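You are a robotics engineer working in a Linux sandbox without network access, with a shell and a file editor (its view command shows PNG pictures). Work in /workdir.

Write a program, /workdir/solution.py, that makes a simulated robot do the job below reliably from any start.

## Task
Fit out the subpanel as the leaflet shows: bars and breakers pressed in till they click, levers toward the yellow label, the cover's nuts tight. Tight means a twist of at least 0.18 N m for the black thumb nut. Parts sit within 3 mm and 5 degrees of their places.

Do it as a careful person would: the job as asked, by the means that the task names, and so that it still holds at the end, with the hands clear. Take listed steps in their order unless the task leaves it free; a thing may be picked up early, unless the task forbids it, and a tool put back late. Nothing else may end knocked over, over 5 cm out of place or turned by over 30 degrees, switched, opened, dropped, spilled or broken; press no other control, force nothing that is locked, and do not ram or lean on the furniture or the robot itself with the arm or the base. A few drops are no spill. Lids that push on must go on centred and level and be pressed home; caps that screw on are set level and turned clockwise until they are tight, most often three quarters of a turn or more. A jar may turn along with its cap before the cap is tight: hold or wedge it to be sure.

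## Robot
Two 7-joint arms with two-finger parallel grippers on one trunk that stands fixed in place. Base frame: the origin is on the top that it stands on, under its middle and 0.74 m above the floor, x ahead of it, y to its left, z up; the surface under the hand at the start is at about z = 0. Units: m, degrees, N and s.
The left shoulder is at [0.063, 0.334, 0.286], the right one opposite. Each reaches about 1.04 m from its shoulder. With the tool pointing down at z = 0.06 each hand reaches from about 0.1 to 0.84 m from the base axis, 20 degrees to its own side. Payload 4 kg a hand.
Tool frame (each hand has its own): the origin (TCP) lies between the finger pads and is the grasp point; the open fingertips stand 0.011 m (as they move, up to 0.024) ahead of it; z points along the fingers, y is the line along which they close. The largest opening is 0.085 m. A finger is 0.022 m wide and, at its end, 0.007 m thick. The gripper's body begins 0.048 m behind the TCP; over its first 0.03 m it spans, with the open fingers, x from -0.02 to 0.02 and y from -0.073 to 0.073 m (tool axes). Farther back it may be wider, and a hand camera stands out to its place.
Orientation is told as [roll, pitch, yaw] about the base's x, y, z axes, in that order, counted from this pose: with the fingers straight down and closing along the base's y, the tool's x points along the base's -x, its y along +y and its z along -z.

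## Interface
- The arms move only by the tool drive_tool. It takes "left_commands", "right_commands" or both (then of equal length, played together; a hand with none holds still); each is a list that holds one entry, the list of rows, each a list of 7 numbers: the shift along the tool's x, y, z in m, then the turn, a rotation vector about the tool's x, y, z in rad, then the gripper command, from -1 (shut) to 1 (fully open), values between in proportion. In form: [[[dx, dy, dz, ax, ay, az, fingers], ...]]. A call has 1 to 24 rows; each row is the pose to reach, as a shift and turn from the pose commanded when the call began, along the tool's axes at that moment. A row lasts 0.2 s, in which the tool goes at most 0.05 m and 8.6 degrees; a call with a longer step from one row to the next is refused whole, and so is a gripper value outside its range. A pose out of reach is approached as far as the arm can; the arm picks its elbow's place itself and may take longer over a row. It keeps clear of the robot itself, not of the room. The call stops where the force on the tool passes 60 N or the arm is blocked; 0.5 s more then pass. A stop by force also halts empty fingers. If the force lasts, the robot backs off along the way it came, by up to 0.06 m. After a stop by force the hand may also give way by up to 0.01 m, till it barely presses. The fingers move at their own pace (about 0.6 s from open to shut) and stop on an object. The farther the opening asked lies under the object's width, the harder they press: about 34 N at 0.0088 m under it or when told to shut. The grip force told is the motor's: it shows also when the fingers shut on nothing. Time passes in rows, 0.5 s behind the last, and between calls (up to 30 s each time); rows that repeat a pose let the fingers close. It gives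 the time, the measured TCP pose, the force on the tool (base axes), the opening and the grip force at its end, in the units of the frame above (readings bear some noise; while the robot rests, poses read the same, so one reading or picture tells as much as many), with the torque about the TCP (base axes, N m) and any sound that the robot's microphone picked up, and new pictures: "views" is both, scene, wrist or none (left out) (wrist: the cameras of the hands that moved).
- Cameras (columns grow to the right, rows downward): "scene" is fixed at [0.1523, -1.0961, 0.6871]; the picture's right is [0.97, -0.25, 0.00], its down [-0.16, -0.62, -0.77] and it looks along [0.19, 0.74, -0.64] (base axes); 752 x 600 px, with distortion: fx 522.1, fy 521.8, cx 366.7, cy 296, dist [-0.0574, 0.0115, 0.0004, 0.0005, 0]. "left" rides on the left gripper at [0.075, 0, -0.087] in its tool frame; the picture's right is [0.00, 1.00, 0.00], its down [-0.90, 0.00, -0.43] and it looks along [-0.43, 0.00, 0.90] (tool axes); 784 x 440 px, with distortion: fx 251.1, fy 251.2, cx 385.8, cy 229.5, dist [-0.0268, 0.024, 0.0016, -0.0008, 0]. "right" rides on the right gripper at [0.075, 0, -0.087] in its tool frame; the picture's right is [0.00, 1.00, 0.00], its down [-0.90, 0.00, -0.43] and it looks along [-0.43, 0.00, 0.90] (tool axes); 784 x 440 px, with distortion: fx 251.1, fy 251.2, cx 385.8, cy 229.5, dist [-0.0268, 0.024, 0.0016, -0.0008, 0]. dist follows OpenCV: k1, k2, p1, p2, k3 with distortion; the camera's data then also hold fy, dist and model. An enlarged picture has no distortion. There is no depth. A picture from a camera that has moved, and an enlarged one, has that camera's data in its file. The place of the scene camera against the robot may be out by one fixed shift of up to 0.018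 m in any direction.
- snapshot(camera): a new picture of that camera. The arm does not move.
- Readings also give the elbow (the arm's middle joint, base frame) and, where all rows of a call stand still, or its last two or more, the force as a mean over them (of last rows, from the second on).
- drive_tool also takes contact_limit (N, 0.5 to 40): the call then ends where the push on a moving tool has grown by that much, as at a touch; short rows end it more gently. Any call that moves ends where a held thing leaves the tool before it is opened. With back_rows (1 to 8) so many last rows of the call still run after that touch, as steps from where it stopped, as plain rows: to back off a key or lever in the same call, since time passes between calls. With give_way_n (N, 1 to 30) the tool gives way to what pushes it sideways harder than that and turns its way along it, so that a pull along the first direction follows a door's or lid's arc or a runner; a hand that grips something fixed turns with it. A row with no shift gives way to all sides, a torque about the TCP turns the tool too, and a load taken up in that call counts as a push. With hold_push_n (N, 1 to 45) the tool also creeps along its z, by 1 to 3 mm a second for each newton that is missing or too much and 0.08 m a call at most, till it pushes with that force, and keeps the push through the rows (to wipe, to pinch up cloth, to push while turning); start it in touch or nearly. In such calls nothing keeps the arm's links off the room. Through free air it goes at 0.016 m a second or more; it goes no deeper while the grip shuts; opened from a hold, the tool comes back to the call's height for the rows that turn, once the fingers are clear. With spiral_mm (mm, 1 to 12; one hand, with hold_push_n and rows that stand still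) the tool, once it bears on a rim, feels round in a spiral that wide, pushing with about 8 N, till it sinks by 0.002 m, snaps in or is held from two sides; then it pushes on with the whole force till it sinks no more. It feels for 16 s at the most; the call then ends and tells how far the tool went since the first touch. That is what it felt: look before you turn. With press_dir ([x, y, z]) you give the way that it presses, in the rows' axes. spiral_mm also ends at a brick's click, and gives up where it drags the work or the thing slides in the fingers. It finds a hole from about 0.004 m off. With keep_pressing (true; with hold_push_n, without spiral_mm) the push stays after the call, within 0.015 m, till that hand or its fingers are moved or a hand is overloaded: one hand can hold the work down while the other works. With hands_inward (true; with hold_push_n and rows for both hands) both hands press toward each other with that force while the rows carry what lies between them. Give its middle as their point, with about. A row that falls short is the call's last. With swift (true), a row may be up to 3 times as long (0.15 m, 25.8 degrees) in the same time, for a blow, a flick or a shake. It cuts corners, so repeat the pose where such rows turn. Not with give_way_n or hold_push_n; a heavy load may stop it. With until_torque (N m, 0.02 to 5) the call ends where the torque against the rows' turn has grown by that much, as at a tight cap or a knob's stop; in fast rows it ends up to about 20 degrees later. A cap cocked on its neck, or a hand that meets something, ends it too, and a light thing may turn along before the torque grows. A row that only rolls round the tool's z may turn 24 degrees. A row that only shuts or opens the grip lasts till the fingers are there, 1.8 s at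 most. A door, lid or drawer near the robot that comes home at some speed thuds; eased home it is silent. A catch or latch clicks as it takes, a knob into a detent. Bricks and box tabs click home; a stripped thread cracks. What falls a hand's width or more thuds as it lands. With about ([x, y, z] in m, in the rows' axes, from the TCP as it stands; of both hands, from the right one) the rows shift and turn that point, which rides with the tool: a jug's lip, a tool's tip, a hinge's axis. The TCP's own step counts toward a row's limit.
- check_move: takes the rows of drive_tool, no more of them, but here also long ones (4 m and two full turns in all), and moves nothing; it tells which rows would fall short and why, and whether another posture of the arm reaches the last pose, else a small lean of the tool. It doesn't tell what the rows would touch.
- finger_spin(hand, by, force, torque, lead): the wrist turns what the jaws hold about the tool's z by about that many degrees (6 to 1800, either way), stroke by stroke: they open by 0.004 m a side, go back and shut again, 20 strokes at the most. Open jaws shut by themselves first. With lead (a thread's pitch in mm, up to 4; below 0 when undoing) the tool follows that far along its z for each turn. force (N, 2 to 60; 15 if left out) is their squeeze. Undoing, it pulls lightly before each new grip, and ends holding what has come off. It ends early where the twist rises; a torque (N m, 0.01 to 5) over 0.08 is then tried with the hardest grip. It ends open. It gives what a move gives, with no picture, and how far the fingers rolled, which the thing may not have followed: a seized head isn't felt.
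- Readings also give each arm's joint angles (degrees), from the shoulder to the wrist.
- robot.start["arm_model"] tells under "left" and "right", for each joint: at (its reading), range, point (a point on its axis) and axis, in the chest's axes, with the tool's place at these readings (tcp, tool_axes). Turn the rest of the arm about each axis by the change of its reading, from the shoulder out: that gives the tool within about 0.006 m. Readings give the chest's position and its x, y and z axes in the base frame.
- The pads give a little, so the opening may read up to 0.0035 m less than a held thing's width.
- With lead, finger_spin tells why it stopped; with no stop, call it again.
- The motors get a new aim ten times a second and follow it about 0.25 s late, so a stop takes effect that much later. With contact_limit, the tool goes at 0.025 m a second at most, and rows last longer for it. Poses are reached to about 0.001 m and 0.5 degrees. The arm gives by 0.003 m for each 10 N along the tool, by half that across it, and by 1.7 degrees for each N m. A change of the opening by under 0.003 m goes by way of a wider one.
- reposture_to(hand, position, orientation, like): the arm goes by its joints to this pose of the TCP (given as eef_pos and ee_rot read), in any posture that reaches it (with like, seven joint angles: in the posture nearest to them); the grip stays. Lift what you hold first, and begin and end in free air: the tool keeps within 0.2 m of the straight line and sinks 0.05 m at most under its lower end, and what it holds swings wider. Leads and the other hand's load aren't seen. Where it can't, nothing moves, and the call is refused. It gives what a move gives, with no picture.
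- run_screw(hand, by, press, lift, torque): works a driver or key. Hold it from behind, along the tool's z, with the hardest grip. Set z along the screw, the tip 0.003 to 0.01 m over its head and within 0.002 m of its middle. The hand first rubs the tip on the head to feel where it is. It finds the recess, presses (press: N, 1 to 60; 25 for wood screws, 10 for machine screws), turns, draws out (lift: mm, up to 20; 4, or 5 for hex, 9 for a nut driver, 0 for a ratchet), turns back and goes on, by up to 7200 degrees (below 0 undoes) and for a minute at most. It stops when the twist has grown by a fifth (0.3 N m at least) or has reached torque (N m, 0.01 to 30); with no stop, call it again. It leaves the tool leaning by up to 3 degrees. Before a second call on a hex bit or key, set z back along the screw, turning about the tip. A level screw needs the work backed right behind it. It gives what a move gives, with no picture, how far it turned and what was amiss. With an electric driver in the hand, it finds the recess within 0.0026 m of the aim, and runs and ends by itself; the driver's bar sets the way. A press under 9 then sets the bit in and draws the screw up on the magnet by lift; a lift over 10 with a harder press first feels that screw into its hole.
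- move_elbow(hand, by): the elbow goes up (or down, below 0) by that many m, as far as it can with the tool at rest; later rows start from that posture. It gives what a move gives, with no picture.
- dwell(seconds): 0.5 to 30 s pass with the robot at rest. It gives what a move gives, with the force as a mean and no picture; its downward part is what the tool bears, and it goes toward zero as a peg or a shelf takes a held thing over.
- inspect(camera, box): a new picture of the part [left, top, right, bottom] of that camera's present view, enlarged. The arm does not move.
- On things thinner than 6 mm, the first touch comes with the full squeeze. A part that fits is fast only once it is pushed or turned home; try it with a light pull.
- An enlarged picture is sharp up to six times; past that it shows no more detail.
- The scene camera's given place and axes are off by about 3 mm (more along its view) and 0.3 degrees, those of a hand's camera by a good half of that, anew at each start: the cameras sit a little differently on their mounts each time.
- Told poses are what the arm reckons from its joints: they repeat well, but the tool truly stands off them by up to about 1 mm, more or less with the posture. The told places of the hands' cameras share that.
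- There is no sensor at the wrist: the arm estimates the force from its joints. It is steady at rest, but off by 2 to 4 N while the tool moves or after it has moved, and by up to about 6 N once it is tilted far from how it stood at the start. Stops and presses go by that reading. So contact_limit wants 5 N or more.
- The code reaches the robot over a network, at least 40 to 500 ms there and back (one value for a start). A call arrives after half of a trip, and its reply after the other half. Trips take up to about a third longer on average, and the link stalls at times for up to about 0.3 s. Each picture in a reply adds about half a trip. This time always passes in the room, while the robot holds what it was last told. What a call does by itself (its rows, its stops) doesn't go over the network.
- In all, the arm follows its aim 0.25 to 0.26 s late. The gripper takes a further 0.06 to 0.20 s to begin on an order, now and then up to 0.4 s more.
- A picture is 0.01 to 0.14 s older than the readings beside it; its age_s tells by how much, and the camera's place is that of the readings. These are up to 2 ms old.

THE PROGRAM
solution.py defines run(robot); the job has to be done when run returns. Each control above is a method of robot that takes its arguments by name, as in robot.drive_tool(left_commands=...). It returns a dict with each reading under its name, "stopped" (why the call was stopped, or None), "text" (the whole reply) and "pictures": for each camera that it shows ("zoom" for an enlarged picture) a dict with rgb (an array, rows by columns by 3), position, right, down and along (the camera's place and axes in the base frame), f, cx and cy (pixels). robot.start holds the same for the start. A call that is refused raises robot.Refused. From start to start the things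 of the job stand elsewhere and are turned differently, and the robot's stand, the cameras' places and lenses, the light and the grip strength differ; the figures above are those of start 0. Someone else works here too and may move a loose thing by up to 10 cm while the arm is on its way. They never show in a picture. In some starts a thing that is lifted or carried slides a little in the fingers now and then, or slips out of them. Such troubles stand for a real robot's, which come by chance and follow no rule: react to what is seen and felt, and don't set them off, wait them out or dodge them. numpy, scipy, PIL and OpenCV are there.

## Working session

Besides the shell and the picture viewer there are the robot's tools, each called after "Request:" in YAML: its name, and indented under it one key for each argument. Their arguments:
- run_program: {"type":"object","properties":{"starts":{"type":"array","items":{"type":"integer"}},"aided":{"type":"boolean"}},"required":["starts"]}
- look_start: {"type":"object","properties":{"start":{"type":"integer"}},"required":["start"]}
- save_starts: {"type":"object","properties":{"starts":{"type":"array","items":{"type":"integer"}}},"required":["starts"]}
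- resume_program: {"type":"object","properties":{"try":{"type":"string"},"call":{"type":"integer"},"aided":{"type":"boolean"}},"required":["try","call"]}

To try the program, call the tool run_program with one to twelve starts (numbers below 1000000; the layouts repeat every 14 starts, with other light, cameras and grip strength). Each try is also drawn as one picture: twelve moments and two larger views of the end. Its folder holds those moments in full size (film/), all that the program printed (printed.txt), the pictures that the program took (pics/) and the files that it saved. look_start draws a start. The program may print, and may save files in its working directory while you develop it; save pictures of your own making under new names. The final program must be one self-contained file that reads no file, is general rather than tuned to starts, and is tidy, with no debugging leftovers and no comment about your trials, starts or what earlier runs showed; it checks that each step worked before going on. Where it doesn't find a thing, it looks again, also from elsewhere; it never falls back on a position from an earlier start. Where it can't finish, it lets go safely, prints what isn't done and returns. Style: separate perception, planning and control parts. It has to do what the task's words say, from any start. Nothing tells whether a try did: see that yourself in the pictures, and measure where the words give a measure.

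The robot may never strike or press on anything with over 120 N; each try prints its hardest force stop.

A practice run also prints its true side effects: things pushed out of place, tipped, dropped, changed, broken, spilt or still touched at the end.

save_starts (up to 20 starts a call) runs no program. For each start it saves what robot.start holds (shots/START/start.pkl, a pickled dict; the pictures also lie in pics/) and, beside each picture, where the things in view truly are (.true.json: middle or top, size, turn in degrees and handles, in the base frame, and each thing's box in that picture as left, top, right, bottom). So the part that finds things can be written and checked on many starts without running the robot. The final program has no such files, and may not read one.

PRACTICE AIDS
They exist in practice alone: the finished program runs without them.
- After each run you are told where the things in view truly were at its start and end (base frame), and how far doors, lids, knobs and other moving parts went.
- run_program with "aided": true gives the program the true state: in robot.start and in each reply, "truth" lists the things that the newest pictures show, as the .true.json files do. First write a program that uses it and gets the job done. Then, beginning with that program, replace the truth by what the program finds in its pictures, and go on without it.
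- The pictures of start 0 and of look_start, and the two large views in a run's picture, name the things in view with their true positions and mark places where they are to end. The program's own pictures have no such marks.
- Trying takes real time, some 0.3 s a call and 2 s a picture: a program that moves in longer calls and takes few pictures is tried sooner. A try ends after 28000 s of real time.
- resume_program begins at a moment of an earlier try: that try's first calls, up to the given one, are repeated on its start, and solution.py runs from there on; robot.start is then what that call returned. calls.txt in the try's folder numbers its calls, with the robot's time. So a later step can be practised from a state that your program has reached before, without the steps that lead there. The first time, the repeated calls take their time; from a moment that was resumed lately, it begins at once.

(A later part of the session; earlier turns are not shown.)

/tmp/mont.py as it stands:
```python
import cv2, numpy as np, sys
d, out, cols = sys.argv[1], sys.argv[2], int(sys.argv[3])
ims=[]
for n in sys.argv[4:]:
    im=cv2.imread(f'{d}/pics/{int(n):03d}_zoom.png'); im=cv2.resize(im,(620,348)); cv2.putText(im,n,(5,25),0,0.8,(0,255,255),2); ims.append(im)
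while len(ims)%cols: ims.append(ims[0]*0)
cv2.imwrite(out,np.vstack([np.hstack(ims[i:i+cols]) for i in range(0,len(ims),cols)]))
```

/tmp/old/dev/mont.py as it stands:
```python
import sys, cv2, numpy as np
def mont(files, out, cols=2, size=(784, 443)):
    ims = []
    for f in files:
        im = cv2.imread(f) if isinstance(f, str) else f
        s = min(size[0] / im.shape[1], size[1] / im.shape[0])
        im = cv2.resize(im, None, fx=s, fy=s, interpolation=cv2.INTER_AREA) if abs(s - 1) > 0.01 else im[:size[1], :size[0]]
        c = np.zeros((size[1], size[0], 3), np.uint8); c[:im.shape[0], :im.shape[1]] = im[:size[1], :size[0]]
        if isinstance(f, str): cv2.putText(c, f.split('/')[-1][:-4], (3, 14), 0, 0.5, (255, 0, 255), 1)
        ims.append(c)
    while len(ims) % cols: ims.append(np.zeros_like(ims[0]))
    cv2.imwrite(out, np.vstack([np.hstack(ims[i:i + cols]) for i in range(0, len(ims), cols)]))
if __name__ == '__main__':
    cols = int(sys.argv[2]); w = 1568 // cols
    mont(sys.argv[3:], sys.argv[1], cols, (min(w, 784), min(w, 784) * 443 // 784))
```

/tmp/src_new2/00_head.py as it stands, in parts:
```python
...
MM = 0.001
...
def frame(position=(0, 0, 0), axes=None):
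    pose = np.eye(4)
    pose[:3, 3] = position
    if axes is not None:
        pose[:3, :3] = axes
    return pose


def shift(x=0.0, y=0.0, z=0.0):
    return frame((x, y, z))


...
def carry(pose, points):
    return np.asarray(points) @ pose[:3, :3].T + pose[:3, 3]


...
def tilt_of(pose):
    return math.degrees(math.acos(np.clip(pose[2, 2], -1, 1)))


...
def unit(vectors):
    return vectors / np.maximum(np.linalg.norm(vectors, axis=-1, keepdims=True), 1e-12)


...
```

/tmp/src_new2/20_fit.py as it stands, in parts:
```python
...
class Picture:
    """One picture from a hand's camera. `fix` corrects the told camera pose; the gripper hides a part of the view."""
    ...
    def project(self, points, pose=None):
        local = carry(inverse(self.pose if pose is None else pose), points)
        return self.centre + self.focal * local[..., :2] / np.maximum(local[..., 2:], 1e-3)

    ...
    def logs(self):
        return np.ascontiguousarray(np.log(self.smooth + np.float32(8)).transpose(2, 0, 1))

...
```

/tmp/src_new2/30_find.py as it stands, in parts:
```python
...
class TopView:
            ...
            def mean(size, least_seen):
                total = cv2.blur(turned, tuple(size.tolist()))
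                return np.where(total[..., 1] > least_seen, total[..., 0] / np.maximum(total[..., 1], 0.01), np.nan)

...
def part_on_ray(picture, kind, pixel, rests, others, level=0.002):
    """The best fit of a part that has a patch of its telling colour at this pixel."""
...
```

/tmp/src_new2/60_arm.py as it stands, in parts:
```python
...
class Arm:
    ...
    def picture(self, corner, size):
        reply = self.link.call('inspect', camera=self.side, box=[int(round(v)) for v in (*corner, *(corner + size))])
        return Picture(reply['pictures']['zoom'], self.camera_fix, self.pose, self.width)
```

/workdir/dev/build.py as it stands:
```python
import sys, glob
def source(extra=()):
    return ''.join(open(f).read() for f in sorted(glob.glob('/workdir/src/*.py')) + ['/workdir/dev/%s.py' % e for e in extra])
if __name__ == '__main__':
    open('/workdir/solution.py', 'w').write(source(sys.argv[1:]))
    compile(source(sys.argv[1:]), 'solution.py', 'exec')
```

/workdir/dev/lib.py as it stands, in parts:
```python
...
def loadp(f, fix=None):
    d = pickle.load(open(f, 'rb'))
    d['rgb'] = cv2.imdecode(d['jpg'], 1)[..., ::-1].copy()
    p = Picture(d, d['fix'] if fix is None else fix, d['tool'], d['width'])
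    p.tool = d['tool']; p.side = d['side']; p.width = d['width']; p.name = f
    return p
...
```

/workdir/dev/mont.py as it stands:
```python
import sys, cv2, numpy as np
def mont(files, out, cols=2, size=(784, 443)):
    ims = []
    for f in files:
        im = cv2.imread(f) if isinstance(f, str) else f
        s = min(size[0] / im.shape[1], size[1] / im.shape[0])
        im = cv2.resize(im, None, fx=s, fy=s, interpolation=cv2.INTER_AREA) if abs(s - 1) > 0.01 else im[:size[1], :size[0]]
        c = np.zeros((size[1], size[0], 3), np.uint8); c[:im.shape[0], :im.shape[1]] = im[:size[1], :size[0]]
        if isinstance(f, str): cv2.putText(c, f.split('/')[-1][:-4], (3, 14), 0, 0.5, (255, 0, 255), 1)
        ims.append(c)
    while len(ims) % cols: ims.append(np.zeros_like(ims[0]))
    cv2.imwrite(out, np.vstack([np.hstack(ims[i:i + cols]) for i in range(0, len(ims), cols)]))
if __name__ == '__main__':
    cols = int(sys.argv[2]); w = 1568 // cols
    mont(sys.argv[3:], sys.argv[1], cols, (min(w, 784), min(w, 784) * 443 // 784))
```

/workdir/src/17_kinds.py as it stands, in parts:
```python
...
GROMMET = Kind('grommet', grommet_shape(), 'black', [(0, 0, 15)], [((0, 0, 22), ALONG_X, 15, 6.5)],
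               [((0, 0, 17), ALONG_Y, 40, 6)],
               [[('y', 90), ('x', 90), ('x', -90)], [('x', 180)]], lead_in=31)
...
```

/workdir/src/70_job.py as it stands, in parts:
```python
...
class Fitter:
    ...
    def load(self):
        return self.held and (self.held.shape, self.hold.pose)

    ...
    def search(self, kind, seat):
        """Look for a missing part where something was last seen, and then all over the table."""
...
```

Request:
run_program:
  starts: [94,95,96,97,98]

```text
start 94: the program ran to its end; ended at 1178 s after 601 calls; force stops 0; side effects: none; picture: runs/037_start94/film.png
truly, at the start (base frame, m): subpanel housing middle [0.388, -0.296, 0.044], turned 94.0 degrees; cable grommet middle [0.186, -0.09, 0.015], turned -15.0 degrees; cable grommet middle [0.153, -0.013, 0.015], turned 28.0 degrees; subpanel cover middle [0.386, -0.621, 0.015], turned -3.0 degrees; green double breaker middle [0.38, 0.028, 0.037], turned -90.0 degrees; red breaker middle [0.267, 0.291, 0.033], turned -136.0 degrees; yellow breaker middle [0.473, -0.072, 0.033], turned 93.0 degrees; blue breaker middle [0.396, 0.303, 0.033], turned -73.0 degrees; red breaker middle [0.371, 0.14, 0.037], turned 133.0 degrees; blue breaker middle [0.493, 0.183, 0.037], turned -71.0 degrees; yellow breaker middle [0.475, 0.116, 0.037], turned -90.0 degrees; white neutral bar middle [0.386, -0.621, 0.016], turned -3.0 degrees; green ground bar middle [0.297, 0.09, 0.016], turned -90.0 degrees; black thumb nut middle [0.155, 0.088, 0.011], turned 174.0 degrees; subpanel leaflet middle [0.666, -0.181, 0.133], turned -92.0 degrees; yellow t-shirt middle [0.66, 0.151, 0.034], its own corners (two of the hem, then the upper outer ends) [[0.682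, 0.18, 0.001], [0.671, 0.123, 0.001], [0.692, 0.056, 0.001], [0.616, 0.201, 0.001]], the middle of its top edge [0.656, 0.116, 0.06], 17% lying open
truly, at the end (base frame, m): subpanel housing middle [0.388, -0.295, 0.044], turned 94.0 degrees; cable grommet middle [0.399, -0.448, 0.056], turned -85.0 degrees; subpanel cover middle [0.39, -0.296, 0.083], turned 94.0 degrees; green double breaker middle [0.394, -0.371, 0.063], turned 94.0 degrees; red breaker middle [0.386, -0.257, 0.063], turned 94.0 degrees; yellow breaker middle [0.389, -0.308, 0.063], turned 94.0 degrees; blue breaker middle [0.384, -0.232, 0.063], turned 94.0 degrees; red breaker middle [0.391, -0.333, 0.063], turned 95.0 degrees; blue breaker middle [0.388, -0.283, 0.063], turned 94.0 degrees; yellow breaker middle [0.382, -0.207, 0.063], turned 94.0 degrees; black thumb nut middle [0.472, -0.424, 0.085], turned 117.0 degrees; black thumb nut middle [0.305, -0.167, 0.085], turned -37.0 degrees; brown cover tray middle [0.386, -0.621, 0.007], turned -93.0 degrees
red breaker: it slipped out of the fingers
red breaker: it slipped out of the fingers
The subpanel is fitted out.

start 95: the program ran to its end; ended at 1432 s after 713 calls; force stops 0; side effects: none; picture: runs/037_start95/film.png
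truly, at the start (base frame, m): subpanel housing middle [0.324, 0.161, 0.044], turned -6.0 degrees; cable grommet middle [0.218, 0.643, 0.015], turned -29.0 degrees; cable grommet middle [0.295, 0.342, 0.015], turned -32.0 degrees; subpanel cover middle [0.373, -0.264, 0.015], turned 9.0 degrees; green double breaker middle [0.376, 0.708, 0.033], turned -179.0 degrees; red breaker middle [0.462, 0.71, 0.033], turned 51.0 degrees; yellow breaker middle [0.374, 0.429, 0.037], turned -104.0 degrees; blue breaker middle [0.492, 0.538, 0.037], turned 44.0 degrees; red breaker middle [0.175, 0.411, 0.033], turned 128.0 degrees; blue breaker middle [0.475, 0.412, 0.037], turned -90.0 degrees; yellow breaker middle [0.134, 0.669, 0.033], turned 143.0 degrees; white neutral bar middle [0.209, -0.064, 0.012], turned 164.0 degrees; green ground bar middle [0.338, 0.512, 0.016], turned 174.0 degrees; black thumb nut middle [0.186, 0.482, 0.011], turned -19.0 degrees; black thumb nut middle [0.149, 0.338, 0.011], turned 32.0 degrees; subpanel leaflet middle [0.673, 0.124, 0.133], turned -86.0 degrees
truly, at the end (base frame, m): subpanel housing middle [0.324, 0.162, 0.044], turned -6.0 degrees; cable grommet middle [0.172, 0.178, 0.056], turned 174.0 degrees; cable grommet middle [0.476, 0.145, 0.056], turned -6.0 degrees; subpanel cover middle [0.325, 0.161, 0.083], turned -6.0 degrees; green double breaker middle [0.248, 0.17, 0.063], turned -6.0 degrees; red breaker middle [0.286, 0.166, 0.063], turned -7.0 degrees; yellow breaker middle [0.412, 0.153, 0.063], turned -6.0 degrees; blue breaker middle [0.337, 0.161, 0.063], turned -6.0 degrees; red breaker middle [0.362, 0.158, 0.063], turned -6.0 degrees; blue breaker middle [0.387, 0.155, 0.063], turned -6.0 degrees;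 yellow breaker middle [0.311, 0.163, 0.063], turned -6.0 degrees; green ground bar middle [0.317, 0.096, 0.044], turned 174.0 degrees; black thumb nut middle [0.465, 0.221, 0.085], turned -76.0 degrees; black thumb nut middle [0.183, 0.102, 0.085], turned 28.0 degrees; cream breaker tray middle [0.375, 0.49, 0.007], turned -90.0 degrees
thumb nut: it is not tight yet
thumb nut: it is not tight yet
The subpanel is fitted out.

start 96: the program ran to its end; ended at 1560 s after 714 calls; force stops 0; side effects: none; picture: runs/037_start96/film.png
truly, at the start (base frame, m): subpanel housing middle [0.376, 0.178, 0.044], turned -92.0 degrees; cable grommet middle [0.206, 0.316, 0.015], turned -96.0 degrees; cable grommet middle [0.201, 0.198, 0.015], turned -122.0 degrees; subpanel cover middle [0.356, -0.253, 0.015], turned 3.0 degrees; green double breaker middle [0.38, 0.428, 0.037], turned -90.0 degrees; red breaker middle [0.475, 0.568, 0.037], turned -90.0 degrees; yellow breaker middle [0.532, 0.294, 0.033], turned 175.0 degrees; blue breaker middle [0.28, 0.438, 0.037], turned 158.0 degrees; red breaker middle [0.363, 0.663, 0.033], turned -119.0 degrees; blue breaker middle [0.482, 0.449, 0.037], turned 22.0 degrees; yellow breaker middle [0.519, 0.672, 0.033], turned 19.0 degrees; white neutral bar middle [0.466, -0.062, 0.012], turned 152.0 degrees; green ground bar middle [0.144, 0.452, 0.012], turned 144.0 degrees; black thumb nut middle [0.305, 0.542, 0.015], turned 51.0 degrees; black thumb nut middle [0.039, 0.455, 0.011], turned -27.0 degrees; cream breaker tray middle [0.375, 0.49, 0.007], turned -90.0 degrees
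truly, at the end (base frame, m): subpanel housing middle [0.376, 0.178, 0.044], turned -92.0 degrees; cable grommet middle [0.372, 0.025, 0.06], turned 88.0 degrees; cable grommet middle [0.381, 0.33, 0.056], turned -91.0 degrees; subpanel cover middle [0.375, 0.177, 0.084], turned -92.0 degrees; green double breaker middle [0.379, 0.254, 0.063], turned -92.0 degrees; red breaker middle [0.377, 0.216, 0.063], turned -92.0 degrees; yellow breaker middle [0.374, 0.089, 0.063], turned -92.0 degrees; blue breaker middle [0.374, 0.114, 0.063], turned -92.0 degrees; red breaker middle [0.375, 0.14, 0.063], turned -92.0 degrees; blue breaker middle [0.376, 0.165, 0.063], turned -92.0 degrees; yellow breaker middle [0.377, 0.191, 0.063], turned -92.0 degrees; white neutral bar middle [0.442, 0.176, 0.044], turned 88.0 degrees; black thumb nut middle [0.306, 0.314, 0.086], turned 77.0 degrees; black thumb nut middle [0.446, 0.042, 0.088], turned 5.0 degrees; cream breaker tray middle [0.375, 0.49, 0.007], turned -90.0 degrees
yellow breaker: it slipped out of the fingers
grommet: it lies otherwise than it seemed
The subpanel is fitted out.

start 97: the program ran to its end; ended at 1320 s after 651 calls; force stops 0; side effects: none; picture: runs/037_start97/film.png
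truly, at the start (base frame, m): subpanel housing middle [0.241, -0.029, 0.044], turned -87.0 degrees; cable grommet middle [0.438, 0.293, 0.019], turned -56.0 degrees; cable grommet middle [0.332, 0.451, 0.019], turned 174.0 degrees; subpanel cover middle [0.338, -0.374, 0.015], turned 6.0 degrees; green double breaker middle [0.488, 0.088, 0.033], turned -5.0 degrees; red breaker middle [0.459, 0.473, 0.037], turned -111.0 degrees; yellow breaker middle [0.412, 0.556, 0.033], turned -158.0 degrees; blue breaker middle [0.139, 0.254, 0.033], turned 8.0 degrees; red breaker middle [0.27, 0.575, 0.033], turned -86.0 degrees; blue breaker middle [0.527, 0.551, 0.033], turned -44.0 degrees; yellow breaker middle [0.44, 0.181, 0.033], turned 148.0 degrees; white neutral bar middle [0.338, -0.374, 0.016], turned 6.0 degrees; green ground bar middle [0.157, 0.425, 0.012], turned -8.0 degrees; black thumb nut middle [0.341, 0.352, 0.015], turned -55.0 degrees; black thumb nut middle [0.501, 0.172, 0.011], turned 88.0 degrees; subpanel leaflet middle [0.649, 0.04, 0.133], turned -88.0 degrees
truly, at the end (base frame, m): subpanel housing middle [0.241, -0.028, 0.044], turned -87.0 degrees; cable grommet middle [0.232, 0.124, 0.056], turned -86.0 degrees; cable grommet middle [0.25, -0.182, 0.056], turned 93.0 degrees; subpanel cover middle [0.241, -0.029, 0.083], turned -87.0 degrees; green double breaker middle [0.236, 0.048, 0.063], turned -86.0 degrees; red breaker middle [0.239, 0.01, 0.063], turned -86.0 degrees; yellow breaker middle [0.24, -0.016, 0.063], turned -86.0 degrees; blue breaker middle [0.245, -0.092, 0.063], turned -87.0 degrees; red breaker middle [0.243, -0.066, 0.063], turned -87.0 degrees; blue breaker middle [0.242, -0.041, 0.063], turned -86.0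 degrees; yellow breaker middle [0.246, -0.117, 0.063], turned -87.0 degrees; green ground bar middle [0.175, -0.032, 0.044], turned -87.0 degrees; black thumb nut middle [0.323, -0.158, 0.085], turned -172.0 degrees; black thumb nut middle [0.159, 0.101, 0.085], turned -37.0 degrees
thumb nut: it is not tight yet
The subpanel is fitted out.

start 98: the program ran to its end; ended at 1268 s after 593 calls; force stops 0; side effects: none; picture: runs/037_start98/film.png
truly, at the start (base frame, m): subpanel housing middle [0.356, -0.306, 0.044], turned -72.0 degrees; cable grommet middle [0.24, 0.183, 0.019], turned 121.0 degrees; cable grommet middle [0.18, 0.05, 0.015], turned -41.0 degrees; subpanel cover middle [0.369, -0.667, 0.015], turned 4.0 degrees; green double breaker middle [0.24, 0.271, 0.033], turned -37.0 degrees; red breaker middle [0.405, 0.271, 0.033], turned -38.0 degrees; yellow breaker middle [0.381, 0.122, 0.037], turned 26.0 degrees; blue breaker middle [0.483, 0.18, 0.037], turned 93.0 degrees; red breaker middle [0.146, -0.014, 0.033], turned 68.0 degrees; blue breaker middle [0.456, 0.034, 0.037], turned 32.0 degrees; yellow breaker middle [0.437, -0.057, 0.033], turned -94.0 degrees; white neutral bar middle [0.369, -0.667, 0.016], turned 4.0 degrees; green ground bar middle [0.322, 0.014, 0.016], turned 1.0 degrees; black thumb nut middle [0.158, 0.127, 0.011], turned 18.0 degrees; black thumb nut middle [0.317, 0.059, 0.015], turned 120.0 degrees; brown cover tray middle [0.369, -0.667, 0.007], turned -86.0 degrees
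truly, at the end (base frame, m): subpanel housing middle [0.357, -0.306, 0.044], turned -72.0 degrees; cable grommet middle [0.31, -0.16, 0.056], turned 108.0 degrees; cable grommet middle [0.404, -0.451, 0.056], turned -72.0 degrees; subpanel cover middle [0.355, -0.305, 0.083], turned 108.0 degrees; green double breaker middle [0.333, -0.233, 0.063], turned -72.0 degrees; red breaker middle [0.345, -0.269, 0.063], turned -72.0 degrees; yellow breaker middle [0.384, -0.39, 0.063], turned -72.0 degrees; blue breaker middle [0.376, -0.366, 0.063], turned -72.0 degrees; red breaker middle [0.368, -0.342, 0.063], turned -72.0 degrees; blue breaker middle [0.36, -0.318, 0.063], turned -72.0 degrees; yellow breaker middle [0.353, -0.293, 0.063], turned -72.0 degrees; white neutral bar middle [0.419, -0.285, 0.044], turned 108.0 degrees; green ground bar middle [0.294, -0.326, 0.044], turned -72.0 degrees; black thumb nut middle [0.468, -0.41, 0.085], turned -177.0 degrees; black thumb nut middle [0.245, -0.201, 0.085], turned 71.0 degrees; brown cover tray middle [0.369, -0.667, 0.007], turned -86.0 degrees
green bar: it slipped out of the fingers
green breaker: it is not where it was
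The subpanel is fitted out.
```

```bash
cd /workdir; grep -n "" runs/037_start96/calls.txt | sed -n '1,3p'; grep -c inspect runs/037_start96/calls.txt; grep  "inspect" runs/037_start96/calls.txt | cut -c1-120 | tail -62; ls runs/037_start96/pics/*.png | tail -62 | xargs -n1 basename | tr '\n' ' '
```

```text
1:1 5.4 s reposture_to
2:2 10.8 s reposture_to
3:3 16.4 s reposture_to
113
247 519.9 s inspect
252 529.2 s inspect
259 540.0 s inspect
263 547.9 s inspect
266 555.3 s inspect
276 575.6 s inspect
281 585.0 s inspect
288 595.7 s inspect
291 601.3 s inspect
294 608.3 s inspect
303 632.0 s inspect
308 641.4 s inspect
315 652.5 s inspect
318 658.5 s inspect
321 666.4 s inspect
330 681.3 s inspect
333 684.9 s inspect
336 692.1 s inspect
344 711.7 s inspect
347 718.7 s inspect
354 730.0 s inspect
357 740.9 s inspect
358 742.6 s inspect
365 763.0 s inspect
368 770.7 s inspect
375 782.5 s inspect
388 815.5 s inspect
391 823.2 s inspect
400 839.1 s inspect
405 847.0 s inspect
413 862.3 s inspect
417 885.7 s inspect
420 893.7 s inspect
430 915.3 s inspect
440 940.7 s inspect
443 948.7 s inspect
451 967.1 s inspect
461 991.6 s inspect
464 999.3 s inspect
473 1013.5 s inspect
478 1021.5 s inspect
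486 1036.7 s inspect
489 1042.1 s inspect
492 1050.0 s inspect
501 1070.4 s inspect
506 1077.9 s inspect
514 1093.2 s inspect
517 1100.3 s inspect
520 1107.8 s inspect
529 1123.2 s inspect
534 1130.4 s inspect
547 1158.9 s inspect
617 1327.4 s inspect
623 1354.8 s inspect
626 1362.5 s inspect
637 1385.4 s inspect
646 1406.3 s inspect
649 1413.8 s inspect
658 1428.9 s inspect
663 1436.0 s inspect
672 1453.7 s inspect
712 1551.2 s inspect
286_zoom.png 291_zoom.png 298_zoom.png 303_zoom.png 306_zoom.png 317_zoom.png 322_zoom.png 329_zoom.png 332_zoom.png 336_zoom.png 345_zoom.png 351_zoom.png 358_zoom.png 361_zoom.png 364_zoom.png 374_zoom.png 377_zoom.png 380_zoom.png 389_zoom.png 392_zoom.png 399_zoom.png 402_zoom.png 403_zoom.png 411_zoom.png 414_zoom.png 421_zoom.png 435_zoom.png 438_zoom.png 448_zoom.png 453_zoom.png 461_zoom.png 466_zoom.png 469_zoom.png 479_zoom.png 490_zoom.png 493_zoom.png 501_zoom.png 512_zoom.png 515_zoom.png 524_zoom.png 529_zoom.png 538_zoom.png 541_zoom.png 544_zoom.png 553_zoom.png 558_zoom.png 567_zoom.png 570_zoom.png 573_zoom.png 582_zoom.png 587_zoom.png 601_zoom.png 673_zoom.png 680_zoom.png 683_zoom.png 694_zoom.png 703_zoom.png 706_zoom.png 716_zoom.png 721_zoom.png 730_zoom.png 771_zoom.png 
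```

```bash
cd /workdir; cat > /tmp/sheet.py <<'E'
import cv2, numpy as np, sys
d=sys.argv[1]; ns=sys.argv[2:]
ims=[]
for n in ns:
    i=cv2.resize(cv2.imread(f'{d}/pics/{n}_zoom.png'),(480,270),interpolation=cv2.INTER_AREA); i=(255*(i/255.)**0.6).astype('uint8')
    cv2.putText(i,n,(5,20),0,0.7,(0,0,255),2); ims.append(i)
while len(ims)%4: ims.append(ims[0]*0)
cv2.imwrite('/tmp/v.png',np.vstack([np.hstack(ims[i:i+4]) for i in range(0,len(ims),4)]))
E
python3 /tmp/sheet.py runs/037_start96 399 402 403 411 414 421 435 438 448 453 461 466 469 479 490 493 501 512 515 524 529 538 541 544
```

```text
(no output)
```

View /tmp/v.png

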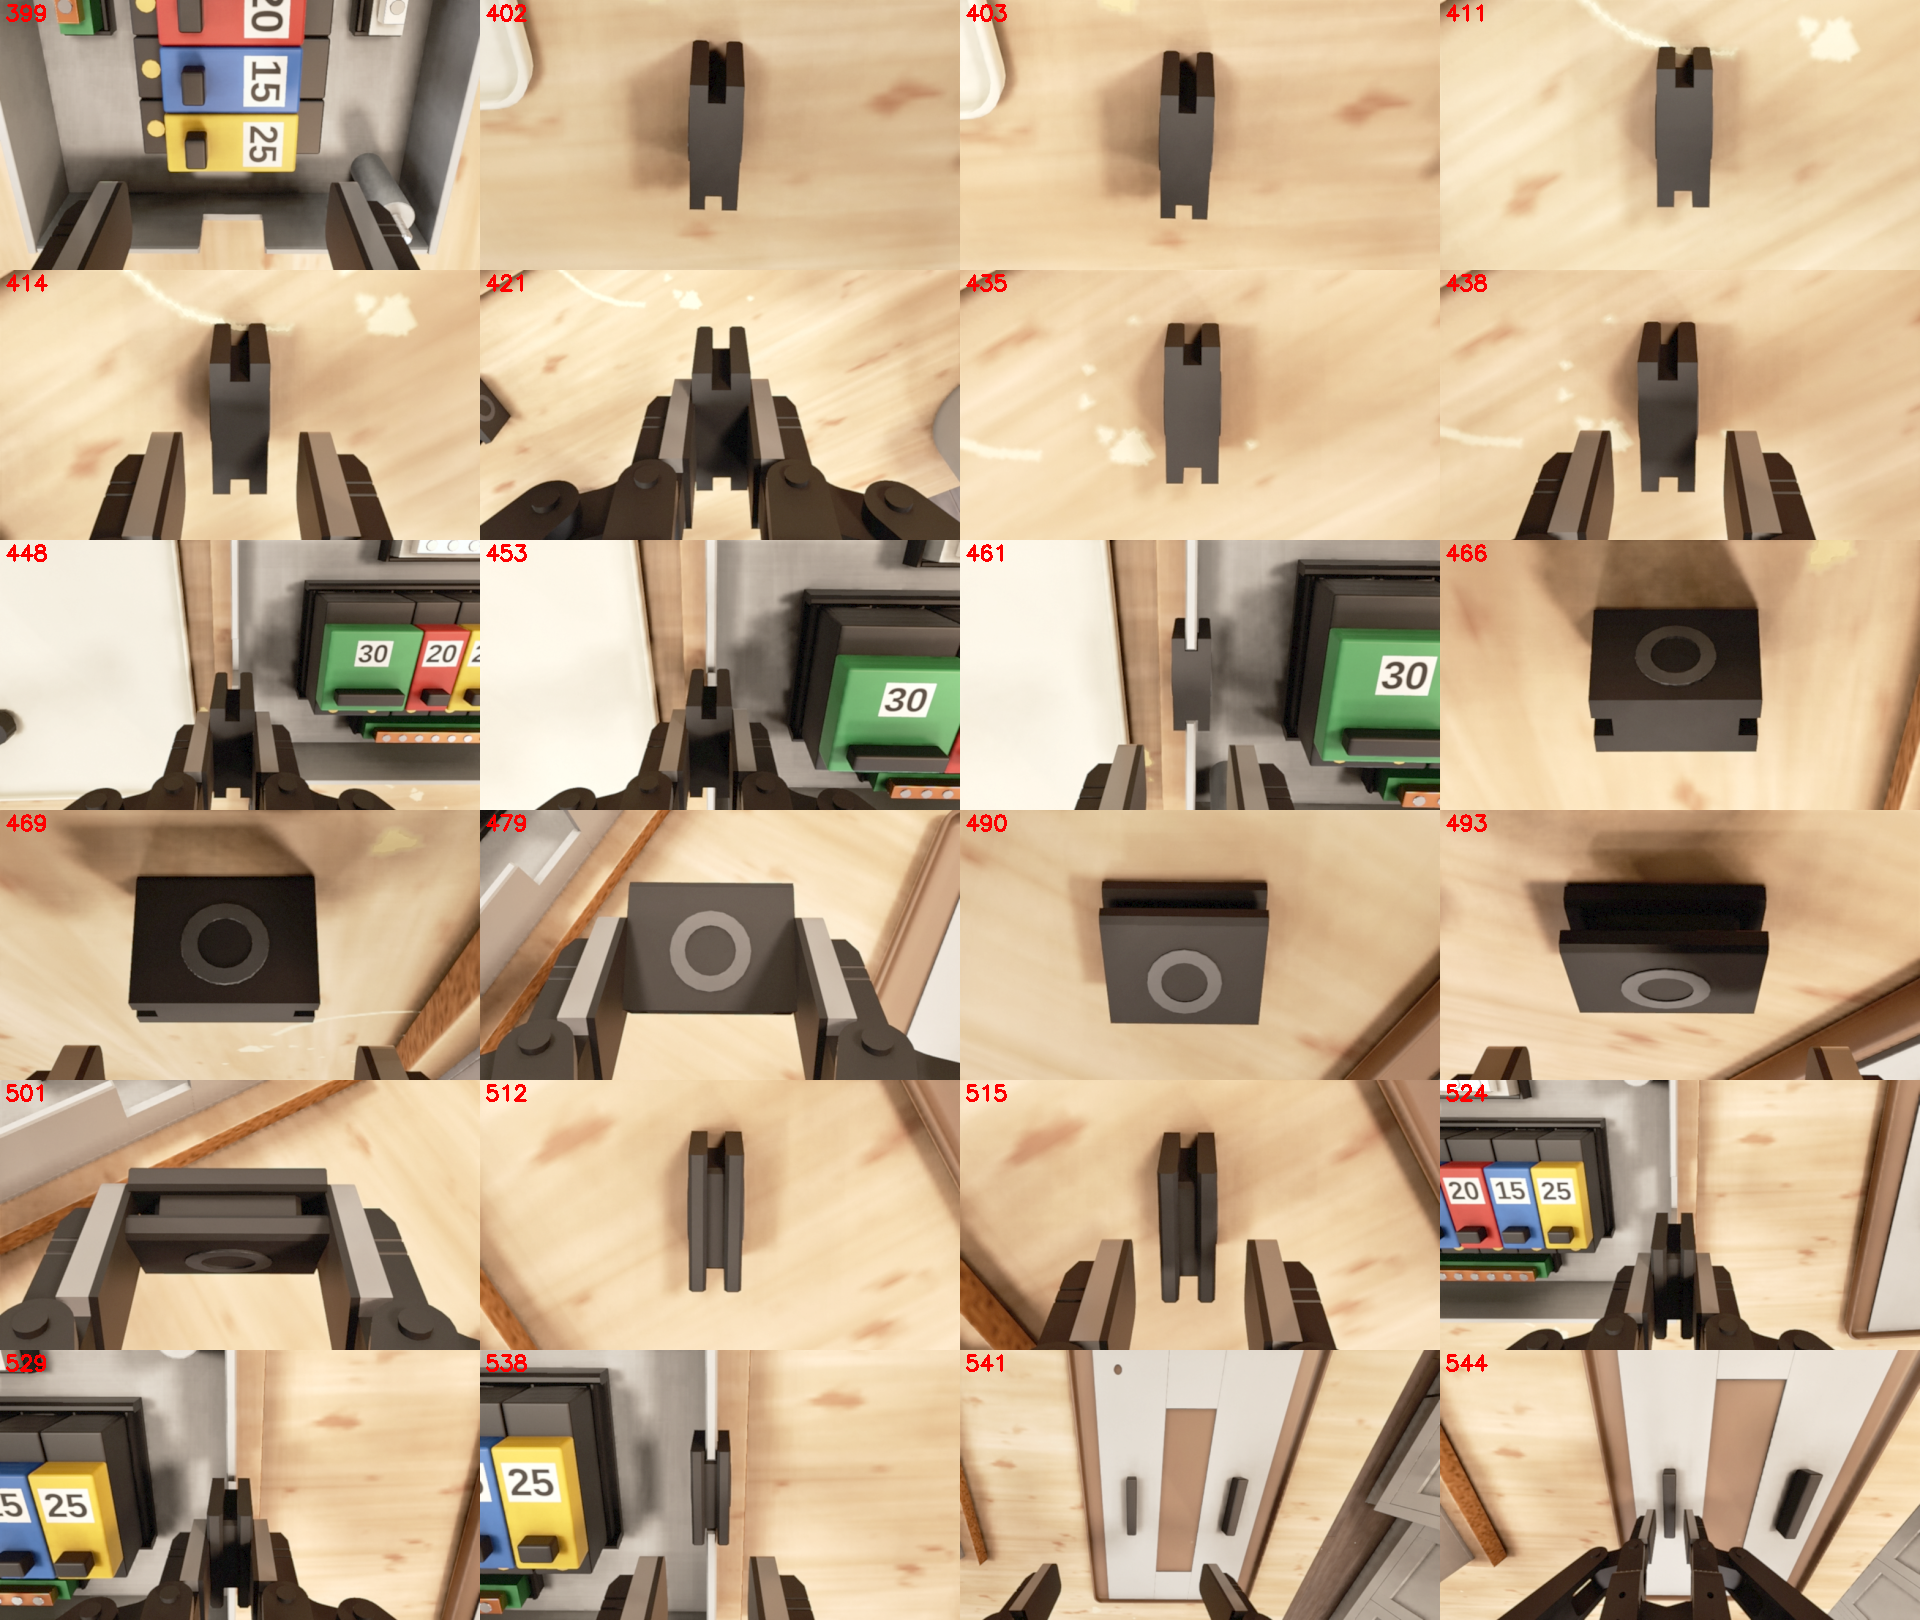

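```bash
cd /workdir; sed -n '/^class Picture/,/^def /p' src/20_fit.py | head -75; cat dev/lib.py | cut -c1-200 | head -50; sed -n '/^def seen_again/,/^def /p;/^def part_on_ray/,/^def /p;/^def judged/,/^def /p' src/30_find.py; cat runs/037_start96/pics/402_zoom.json; grep -n "pkl" dev/rec.py | cut -c1-220
```

```text
class Picture:
    """One picture from a hand's camera. `fix` corrects the told camera pose; the gripper hides a part of the view."""

    PALEST_WOOD = -0.5

    def __init__(self, data, fix, tool, opening):
        self.rgb = np.asarray(data['rgb'])
        self.smooth = cv2.GaussianBlur(self.rgb, (0, 0), 0.7)
        axes = np.array([data['right'], data['down'], data['along']], float).T
        self.told = frame(data['position'], Rotation.from_matrix(axes).as_matrix())
        self.focal = np.array([data['f'], data.get('fy', data['f'])], float)
        self.centre = np.array([data['cx'], data['cy']], float)
        self.size = np.array(self.rgb.shape[1::-1])
        self.fix, self.tool = fix, tool
        self.hand = [(gripper_shape(round(opening / MM), camera=False, pad=1.5), tool)]

    @property
    def pose(self):
        return nudged(self.told, self.fix, self.told)

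    @property
    def eye(self):
        return self.pose[:3, 3]

    def project(self, points, pose=None):
        local = carry(inverse(self.pose if pose is None else pose), points)
        return self.centre + self.focal * local[..., :2] / np.maximum(local[..., 2:], 1e-3)

    def rays(self, pixels):
        flat = (np.asarray(pixels, float).reshape(-1, 2) - self.centre) / self.focal
        return unit(np.c_[flat, np.ones(len(flat))]) @ self.pose[:3, :3].T

    def on_level(self, pixels, z):
        """Where the pixels' rays meet the level z."""
        rays = self.rays(pixels)
        return self.eye + rays * ((z - self.eye[2]) / np.minimum(rays[:, 2], -1e-3))[:, None]

    def holds(self, pixels, border=2):
        return ((pixels > border) & (pixels < self.size - 1 - border)).all(-1)

    def shown(self, bodies):
        """A mask of the pixels in which any of these bodies, or the hand, should show."""
        pixels = np.stack(np.meshgrid(*(np.arange(1.5, n, 4) for n in self.size)), -1)
        depth = cast([*bodies, *self.hand], self.eye, self.rays(pixels))[0].reshape(pixels.shape[:2])
        mask = cv2.dilate(np.isfinite(depth).astype(np.uint8), np.ones((3, 3), np.uint8))
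        return cv2.resize(mask, tuple(self.size.tolist()), interpolation=cv2.INTER_NEAREST) > 0

    def logs(self):
        return np.ascontiguousarray(np.log(self.smooth + np.float32(8)).transpose(2, 0, 1))

    def coolness(self):
        """About zero on wood, higher on white, grey and black, lower in the shadows on wood."""
        cool = self.logs[2] - self.logs[0]
        return cool - min(np.percentile(cool, 25), self.PALEST_WOOD)

    def colours(self):
        """Masks of the colours that tell the parts apart."""
        red, green, blue = self.logs
        exposure = np.percentile(self.smooth.max(2), 80)
        bright = self.smooth.max(2) / exposure
        masks = {'red': (red - green > 0.8) & (green - blue < 0.5),
                 'green': (green - red > 0.05) & (2 * green - red - blue > 0.35) & (green > blue),
                 'blue': (blue - green > 0.15) & (blue - red > 0.4),
                 'yellow': (green - blue > 0.65) & (red - green < 0.42 * (green - blue)) & (green - red < 0.2)
                 & (bright > 0.4)}
        plain = ~np.any(list(masks.values()), 0)
        brightest_black = np.select([self.coolness > 0.15, self.coolness > 0], [0.5, 0.4], 0.15)
        return {**masks, 'black': plain & (bright < brightest_black), 'dim': plain & (bright < 0.4),
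                'pale': (self.coolness > 0.25) & (bright > 0.4), 'brass': (red - blue > 0.5) & (bright > 0.5),
                'white': (self.coolness > 0.25) & (self.smooth[..., 2] > 0.72 * exposure)}


import sys, pickle, glob, json, time
sys.path.insert(0, '/workdir/dev')
from build import source
from mont import mont
exec(compile(source(), 'solution', 'exec'))
def loadp(f, fix=None):
    d = pickle.load(open(f, 'rb'))
    d['rgb'] = cv2.imdecode(d['jpg'], 1)[..., ::-1].copy()
    p = Picture(d, d['fix'] if fix is None else fix, d['tool'], d['width'])
    p.tool = d['tool']; p.side = d['side']; p.width = d['width']; p.name = f
    return p
def rundir(key): return sorted(glob.glob('/workdir/runs/*%s' % key))[-1] if not key[0].isdigit() else sorted(glob.glob('/workdir/runs/%s*' % key))[-1]
def P(key, n, fix=None): return loadp('%s/p%03d.pkl' % (rundir(key), n), fix)
def draw(pic, bodies=(), gamma=1.0, hand=False):
    im = (255 * (pic.rgb[..., ::-1] / 255.) ** gamma).astype(np.uint8).copy()
    for i, (shape, pose) in enumerate(bodies):
        o = Outline(pic, shape, pose, [b for j, b in enumerate(bodies) if j != i])
        for p in o.pixels: cv2.circle(im, tuple(np.round(p * 8).astype(int)), 8, (0, 255, 0), -1, cv2.LINE_AA, 3)
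    if hand:
        u, v = np.meshgrid(np.arange(0, 784, 2), np.arange(0, im.shape[0], 2))
        m = np.isfinite(cast(pic.hand, pic.eye, pic.rays(np.stack([u, v], -1).reshape(-1, 2)))[0]).reshape(u.shape).astype(np.uint8)
        for c in cv2.findContours(m, cv2.RETR_LIST, cv2.CHAIN_APPROX_NONE)[0]: cv2.polylines(im, [c * 2], True, (255, 0, 255))
    cv2.putText(im, pic.name.split('/')[-1][:-4], (3, 14), 0, 0.5, (255, 0, 255), 1)
    return im
def fmt(P):
    return '[%.1f %.1f %.1f | %s]' % (*(P[:3, 3] * 1000), ' '.join('%.2f' % v for v in Rotation.from_matrix(P[:3, :3]).as_euler('xyz', degrees=True)))
def truth(i):
    seen = {}
    for c in ['scene', 'left', 'right']:
        for t in json.load(open(f'/workdir/shots/{i % 14}/pics/000_{c}.true.json'))['things']:
            if 'size' in t: seen[(t['name'], tuple(t['centre']))] = t
    return list(seen.values())
def start(i): return pickle.load(open(f'/workdir/shots/{i % 14}/start.pkl', 'rb'))
def down(x, y, z, yaw): return standing(x, y, z, yaw) @ frame(axes=TOOL_DOWN)
def survey_pics(i, n=6): return [P(('014' if i < 7 else '015') + '_start%d' % (28 + i), k) for k in range(1, n + 1)]
NAMES = {'green double breaker': DOUBLE, 'red breaker': RED, 'yellow breaker': YELLOW, 'blue breaker': BLUE, 'white neutral bar': NEUTRAL_BAR,
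         'green ground bar': GROUND_BAR, 'cable grommet': GROMMET, 'black thumb nut': NUT, 'subpanel cover': COVER}
EXTRA = {10: [('black thumb nut', (0.155, 0.088, 0.011), 174)]}
def true_things(i):
    parts, housing = [], None
    for t in truth(i):
        x, y, z = t['centre']
        if t['name'] == 'subpanel housing': housing = Thing(HOUSING, standing(x, y, 0, t['yaw']))
        if t['name'] in NAMES:
            k = NAMES[t['name']]
            pose = standing(x, y, 0.004 if z - t['size'][2] / 2 > 0.0025 else 0, t['yaw'])
            if t.get('tilt', 0) > 30: pose = standing(x, y, 0.004 if t['tilt'] < 60 else 0, t['yaw'] - 90 if t['tilt'] > 60 else 19) @ k.rests[1 if t['tilt'] < 60 else 2]
            th = Thing(k.shape, pose, k); th.tilt = t.get('tilt', 0)
            if not any(distance(th.pose, o.pose) < 0.002 and o.kind is k for o in parts): parts.append(th)
    return housing, parts
def judged(picture, kind, fit, others):
    score = fit.score ** 0.65 * colour_agreement(picture, kind, fit.pose, others) ** 0.35
    return Thing(kind.shape, fit.pose, kind, score)


def in_plain_view(picture, point, others):
def seen_again(picture, part, others):
    """The part as another picture shows it near its place."""
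    return judged(picture, part.kind, settle_on([picture], part.shape, [part.pose], others), others)


def along_bar(picture, part, others):
def part_on_ray(picture, kind, pixel, rests, others, level=0.002):
    """The best fit of a part that has a patch of its telling colour at this pixel."""
    found = []
    for rest, first in itertools.product(rests, (0, 180)):
        span = 360 // len(kind.turns) if abs(rest[2, 2]) > 0.99 else 360
        if first >= span:
            continue
        guesses = []
        for patch, yaw in itertools.product(kind.patches, range(first, min(first + 180, span), 20)):
            pose = standing(0, 0, level, yaw) @ rest
            centre = carry(pose, patch)
            guesses.append(shift(*(picture.on_level(pixel, centre[2])[0] - centre)) @ pose)
        fit = settle_on([picture], kind.shape, guesses, others, reach=min(12, kind.shape.radius / MM / 4),
                        turn_reach=10)
        found.append(along_bar(picture, judged(picture, kind, fit, others), others))
    return max(found, key=lambda t: t.score)


def blobs(picture, colour, others):
{"position": [0.3127, 0.3075, 0.2207], "right": [-0.0795, -0.9968, -0.0003], "down": [-0.6653, 0.0528, 0.7446], "along": [-0.7423, 0.0594, -0.6675], "f": 1131.5, "cx": 390.4, "cy": 634.9, "age_s": 0.042}16:    with open('p%03d.pkl' % _n[0], 'wb') as f:
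72:    with open('state%04d.pkl' % _calls[0], 'wb') as f: pickle.dump(dict(_state(), room=self.table.room, n=_n[0], start={k: v for k, v in self.link.robot.start.items() if k != 'pictures'}), f)
```

```bash
cd /workdir/dev; cat > gro.py <<'E'
from lib import *
import re, os
def profile(picture, pose, z):
    x, y = np.meshgrid(np.arange(-6, 6.1, 0.25), np.arange(-11, 11.1, 1))
    px = picture.project(carry(pose, np.stack([x, y, np.full_like(x, z)], -1) * MM))
    v = cv2.remap(picture.logs.mean(0), *px.astype(np.float32).transpose(2, 0, 1), cv2.INTER_LINEAR)
    return v, px
def measure(picture, pose):
    out = []
    for z, s in ((30, 1), (0, -1)):
        face = carry(pose, np.array([0, 0, z]) * MM); c = s * pose[:3, 2] @ unit(picture.eye - face)
        if c > 0.3:
            v, px = profile(picture, pose, z)
            p = np.median(v, 0)
            d2 = np.abs(2 * p[4:-4] - p[:-8] - p[8:]).max(); d1 = np.abs(p[4:] - p[:-4]).max()
            out.append((z, c, d1, d2, v, px))
    return out
rows = []
for f in sorted(glob.glob('/workdir/runs/0[23]*/printed.txt')):
    kind = None; d = os.path.dirname(f)
    for l in open(f):
        m = re.search(r'== (.*?) \(', l)
        if m: kind = m.group(1)
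        m = re.search(r'(resting|closer) p(\d+) \[(\S+) (\S+) (\S+) \| (\S+) (\S+) (\S+)\].* (\d\.\d\d) ', l)
        if m and kind == 'grommet' and float(m.group(9)) > 0.6 and os.path.exists('%s/p%03d.pkl' % (d, int(m.group(2)))):
            g = [float(v) for v in m.groups()[2:8]]
            pose = frame(np.array(g[:3]) * MM, Rotation.from_euler('xyz', g[3:], degrees=True).as_matrix())
            p = loadp('%s/p%03d.pkl' % (d, int(m.group(2))))
            for z, c, d1, d2, v, px in measure(p, pose):
                rows.append((d1, d2, z, c, d[-11:], m.group(2), tilt_of(pose), v))
for n, xy in (('402', (206, 316)), ('403', (206, 316)), ('512', None), ('515', None), ('490', None), ('493', None), ('466', None), ('469', None)):
    d = json.load(open(f'/workdir/runs/037_start96/pics/{n}_zoom.json')); d['rgb'] = cv2.imread(f'/workdir/runs/037_start96/pics/{n}_zoom.png')[..., ::-1].copy()
    p = Picture(d, np.zeros(6), shift(z=1), 0.08)
    t = part_on_ray(p, GROMMET, p.size / 2, [GROMMET.rests[1 if n in ('490', '493') else 0]], [])
    for z, c, d1, d2, v, px in measure(p, t.pose): rows.append((d1, d2, z, c, '96', n + ' s%.2f' % t.score, tilt_of(t.pose), v))
rows.sort(key=lambda r: r[0])
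print(len(rows))
for i, r in enumerate(rows):
    if i % 12 == 0 or i > len(rows) - 50: print(i, '%.3f %.3f z%d cos %.2f %s p%s tilt %.0f' % r[:7])
tiles = []
for i, r in list(enumerate(rows))[-60:]:
    v = r[7]; im = cv2.resize(np.clip(128 + 200 * (v - np.median(v)), 0, 255).astype(np.uint8), (140, 120), interpolation=cv2.INTER_NEAREST)
    cv2.putText(im, str(i), (2, 14), 0, 0.5, 255, 1); tiles.append(np.pad(im, 3))
cv2.imwrite('/tmp/v.png', np.vstack([np.hstack(tiles[i:i + 10]) for i in range(0, 60, 10)]))
E
timeout 120 python3 -W ignore gro.py
```

```text
193
0 0.016 0.020 z30 cos 0.86 024_start59 p66 tilt 0
12 0.025 0.032 z30 cos 0.95 024_start68 p69 tilt 0
24 0.030 0.056 z30 cos 0.95 030_start79 p61 tilt 0
36 0.033 0.050 z30 cos 0.95 024_start62 p58 tilt 0
48 0.036 0.053 z30 cos 0.95 029_start78 p83 tilt 0
60 0.042 0.063 z30 cos 0.95 024_start63 p66 tilt 0
72 0.052 0.092 z30 cos 0.90 024_start60 p69 tilt 0
84 0.058 0.102 z30 cos 0.86 029_start78 p84 tilt 0
96 0.065 0.086 z30 cos 0.86 030_start80 p59 tilt 0
108 0.076 0.132 z30 cos 0.95 030_start80 p58 tilt 0
120 0.091 0.133 z30 cos 0.85 024_start58 p59 tilt 0
132 0.124 0.159 z30 cos 0.85 024_start56 p59 tilt 0
144 0.178 0.200 z30 cos 0.86 030_start82 p65 tilt 0
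145 0.181 0.188 z30 cos 0.72 029_start78 p73 tilt 0
146 0.183 0.172 z30 cos 0.86 029_start76 p64 tilt 0
147 0.183 0.208 z30 cos 0.72 024_start60 p70 tilt 0
148 0.192 0.277 z30 cos 0.86 024_start68 p65 tilt 0
149 0.195 0.221 z0 cos 0.85 96 p493 s0.91 tilt 90
150 0.201 0.181 z30 cos 0.86 /035_start4 p60 tilt 0
151 0.203 0.226 z30 cos 0.86 029_start77 p70 tilt 0
152 0.210 0.331 z30 cos 0.63 030_start79 p67 tilt 0
153 0.217 0.191 z30 cos 0.86 030_start79 p62 tilt 0
154 0.219 0.246 z30 cos 0.86 024_start60 p65 tilt 0
155 0.249 0.157 z30 cos 0.80 024_start60 p73 tilt 0
156 0.443 0.465 z30 cos 0.42 035_start14 p66 tilt 90
157 0.452 0.310 z30 cos 0.42 029_start75 p67 tilt 0
158 0.482 0.497 z0 cos 0.61 035_start21 p61 tilt 90
159 0.493 0.838 z30 cos 0.61 035_start21 p58 tilt 90
160 0.503 0.954 z30 cos 0.84 /036_start4 p78 tilt 90
161 0.520 0.507 z30 cos 0.60 035_start14 p64 tilt 90
162 0.550 0.822 z30 cos 0.90 /035_start4 p76 tilt 90
163 0.552 0.973 z30 cos 0.90 /035_start4 p72 tilt 90
164 0.555 0.585 z30 cos 0.61 /035_start4 p79 tilt 90
165 0.557 0.851 z30 cos 0.90 /035_start4 p74 tilt 90
166 0.597 0.922 z30 cos 0.90 /035_start4 p80 tilt 90
167 0.602 0.986 z30 cos 0.91 /035_start4 p70 tilt 90
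168 0.615 0.616 z30 cos 0.62 /035_start4 p83 tilt 90
169 0.616 0.920 z30 cos 0.91 /035_start4 p82 tilt 90
170 0.617 0.914 z30 cos 0.91 /036_start4 p70 tilt 90
171 0.623 1.024 z30 cos 0.91 /035_start4 p78 tilt 90
172 0.627 0.659 z30 cos 0.55 96 p490 s0.97 tilt 90
173 0.649 0.790 z30 cos 0.95 96 p512 s0.90 tilt 0
174 0.653 0.669 z30 cos 0.62 /035_start4 p71 tilt 90
175 0.658 0.639 z30 cos 0.62 /035_start4 p69 tilt 90
176 0.679 0.717 z30 cos 0.61 /035_start4 p75 tilt 90
177 0.679 0.951 z30 cos 0.90 /035_start4 p84 tilt 90
178 0.680 0.670 z30 cos 0.62 /035_start4 p81 tilt 90
179 0.698 0.689 z30 cos 0.61 /035_start4 p67 tilt 90
180 0.699 0.962 z30 cos 0.90 /035_start4 p68 tilt 90
181 0.700 0.691 z30 cos 0.62 /036_start4 p71 tilt 90
182 0.713 0.731 z30 cos 0.61 /035_start4 p73 tilt 90
183 0.721 0.782 z30 cos 0.62 /035_start4 p77 tilt 90
184 0.721 1.034 z30 cos 0.90 /036_start4 p72 tilt 90
185 0.759 0.706 z30 cos 0.62 /036_start4 p69 tilt 90
186 0.800 0.844 z30 cos 0.93 /036_start4 p80 tilt 0
187 0.804 0.876 z30 cos 0.80 /036_start4 p81 tilt 0
188 0.833 0.829 z0 cos 0.61 035_start21 p62 tilt 90
189 0.833 0.785 z30 cos 0.38 035_start14 p63 tilt 90
190 0.882 0.988 z30 cos 0.55 /036_start4 p77 tilt 90
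191 0.934 1.285 z30 cos 0.86 96 p515 s0.88 tilt 0
192 1.021 1.858 z30 cos 0.91 035_start21 p59 tilt 90
```

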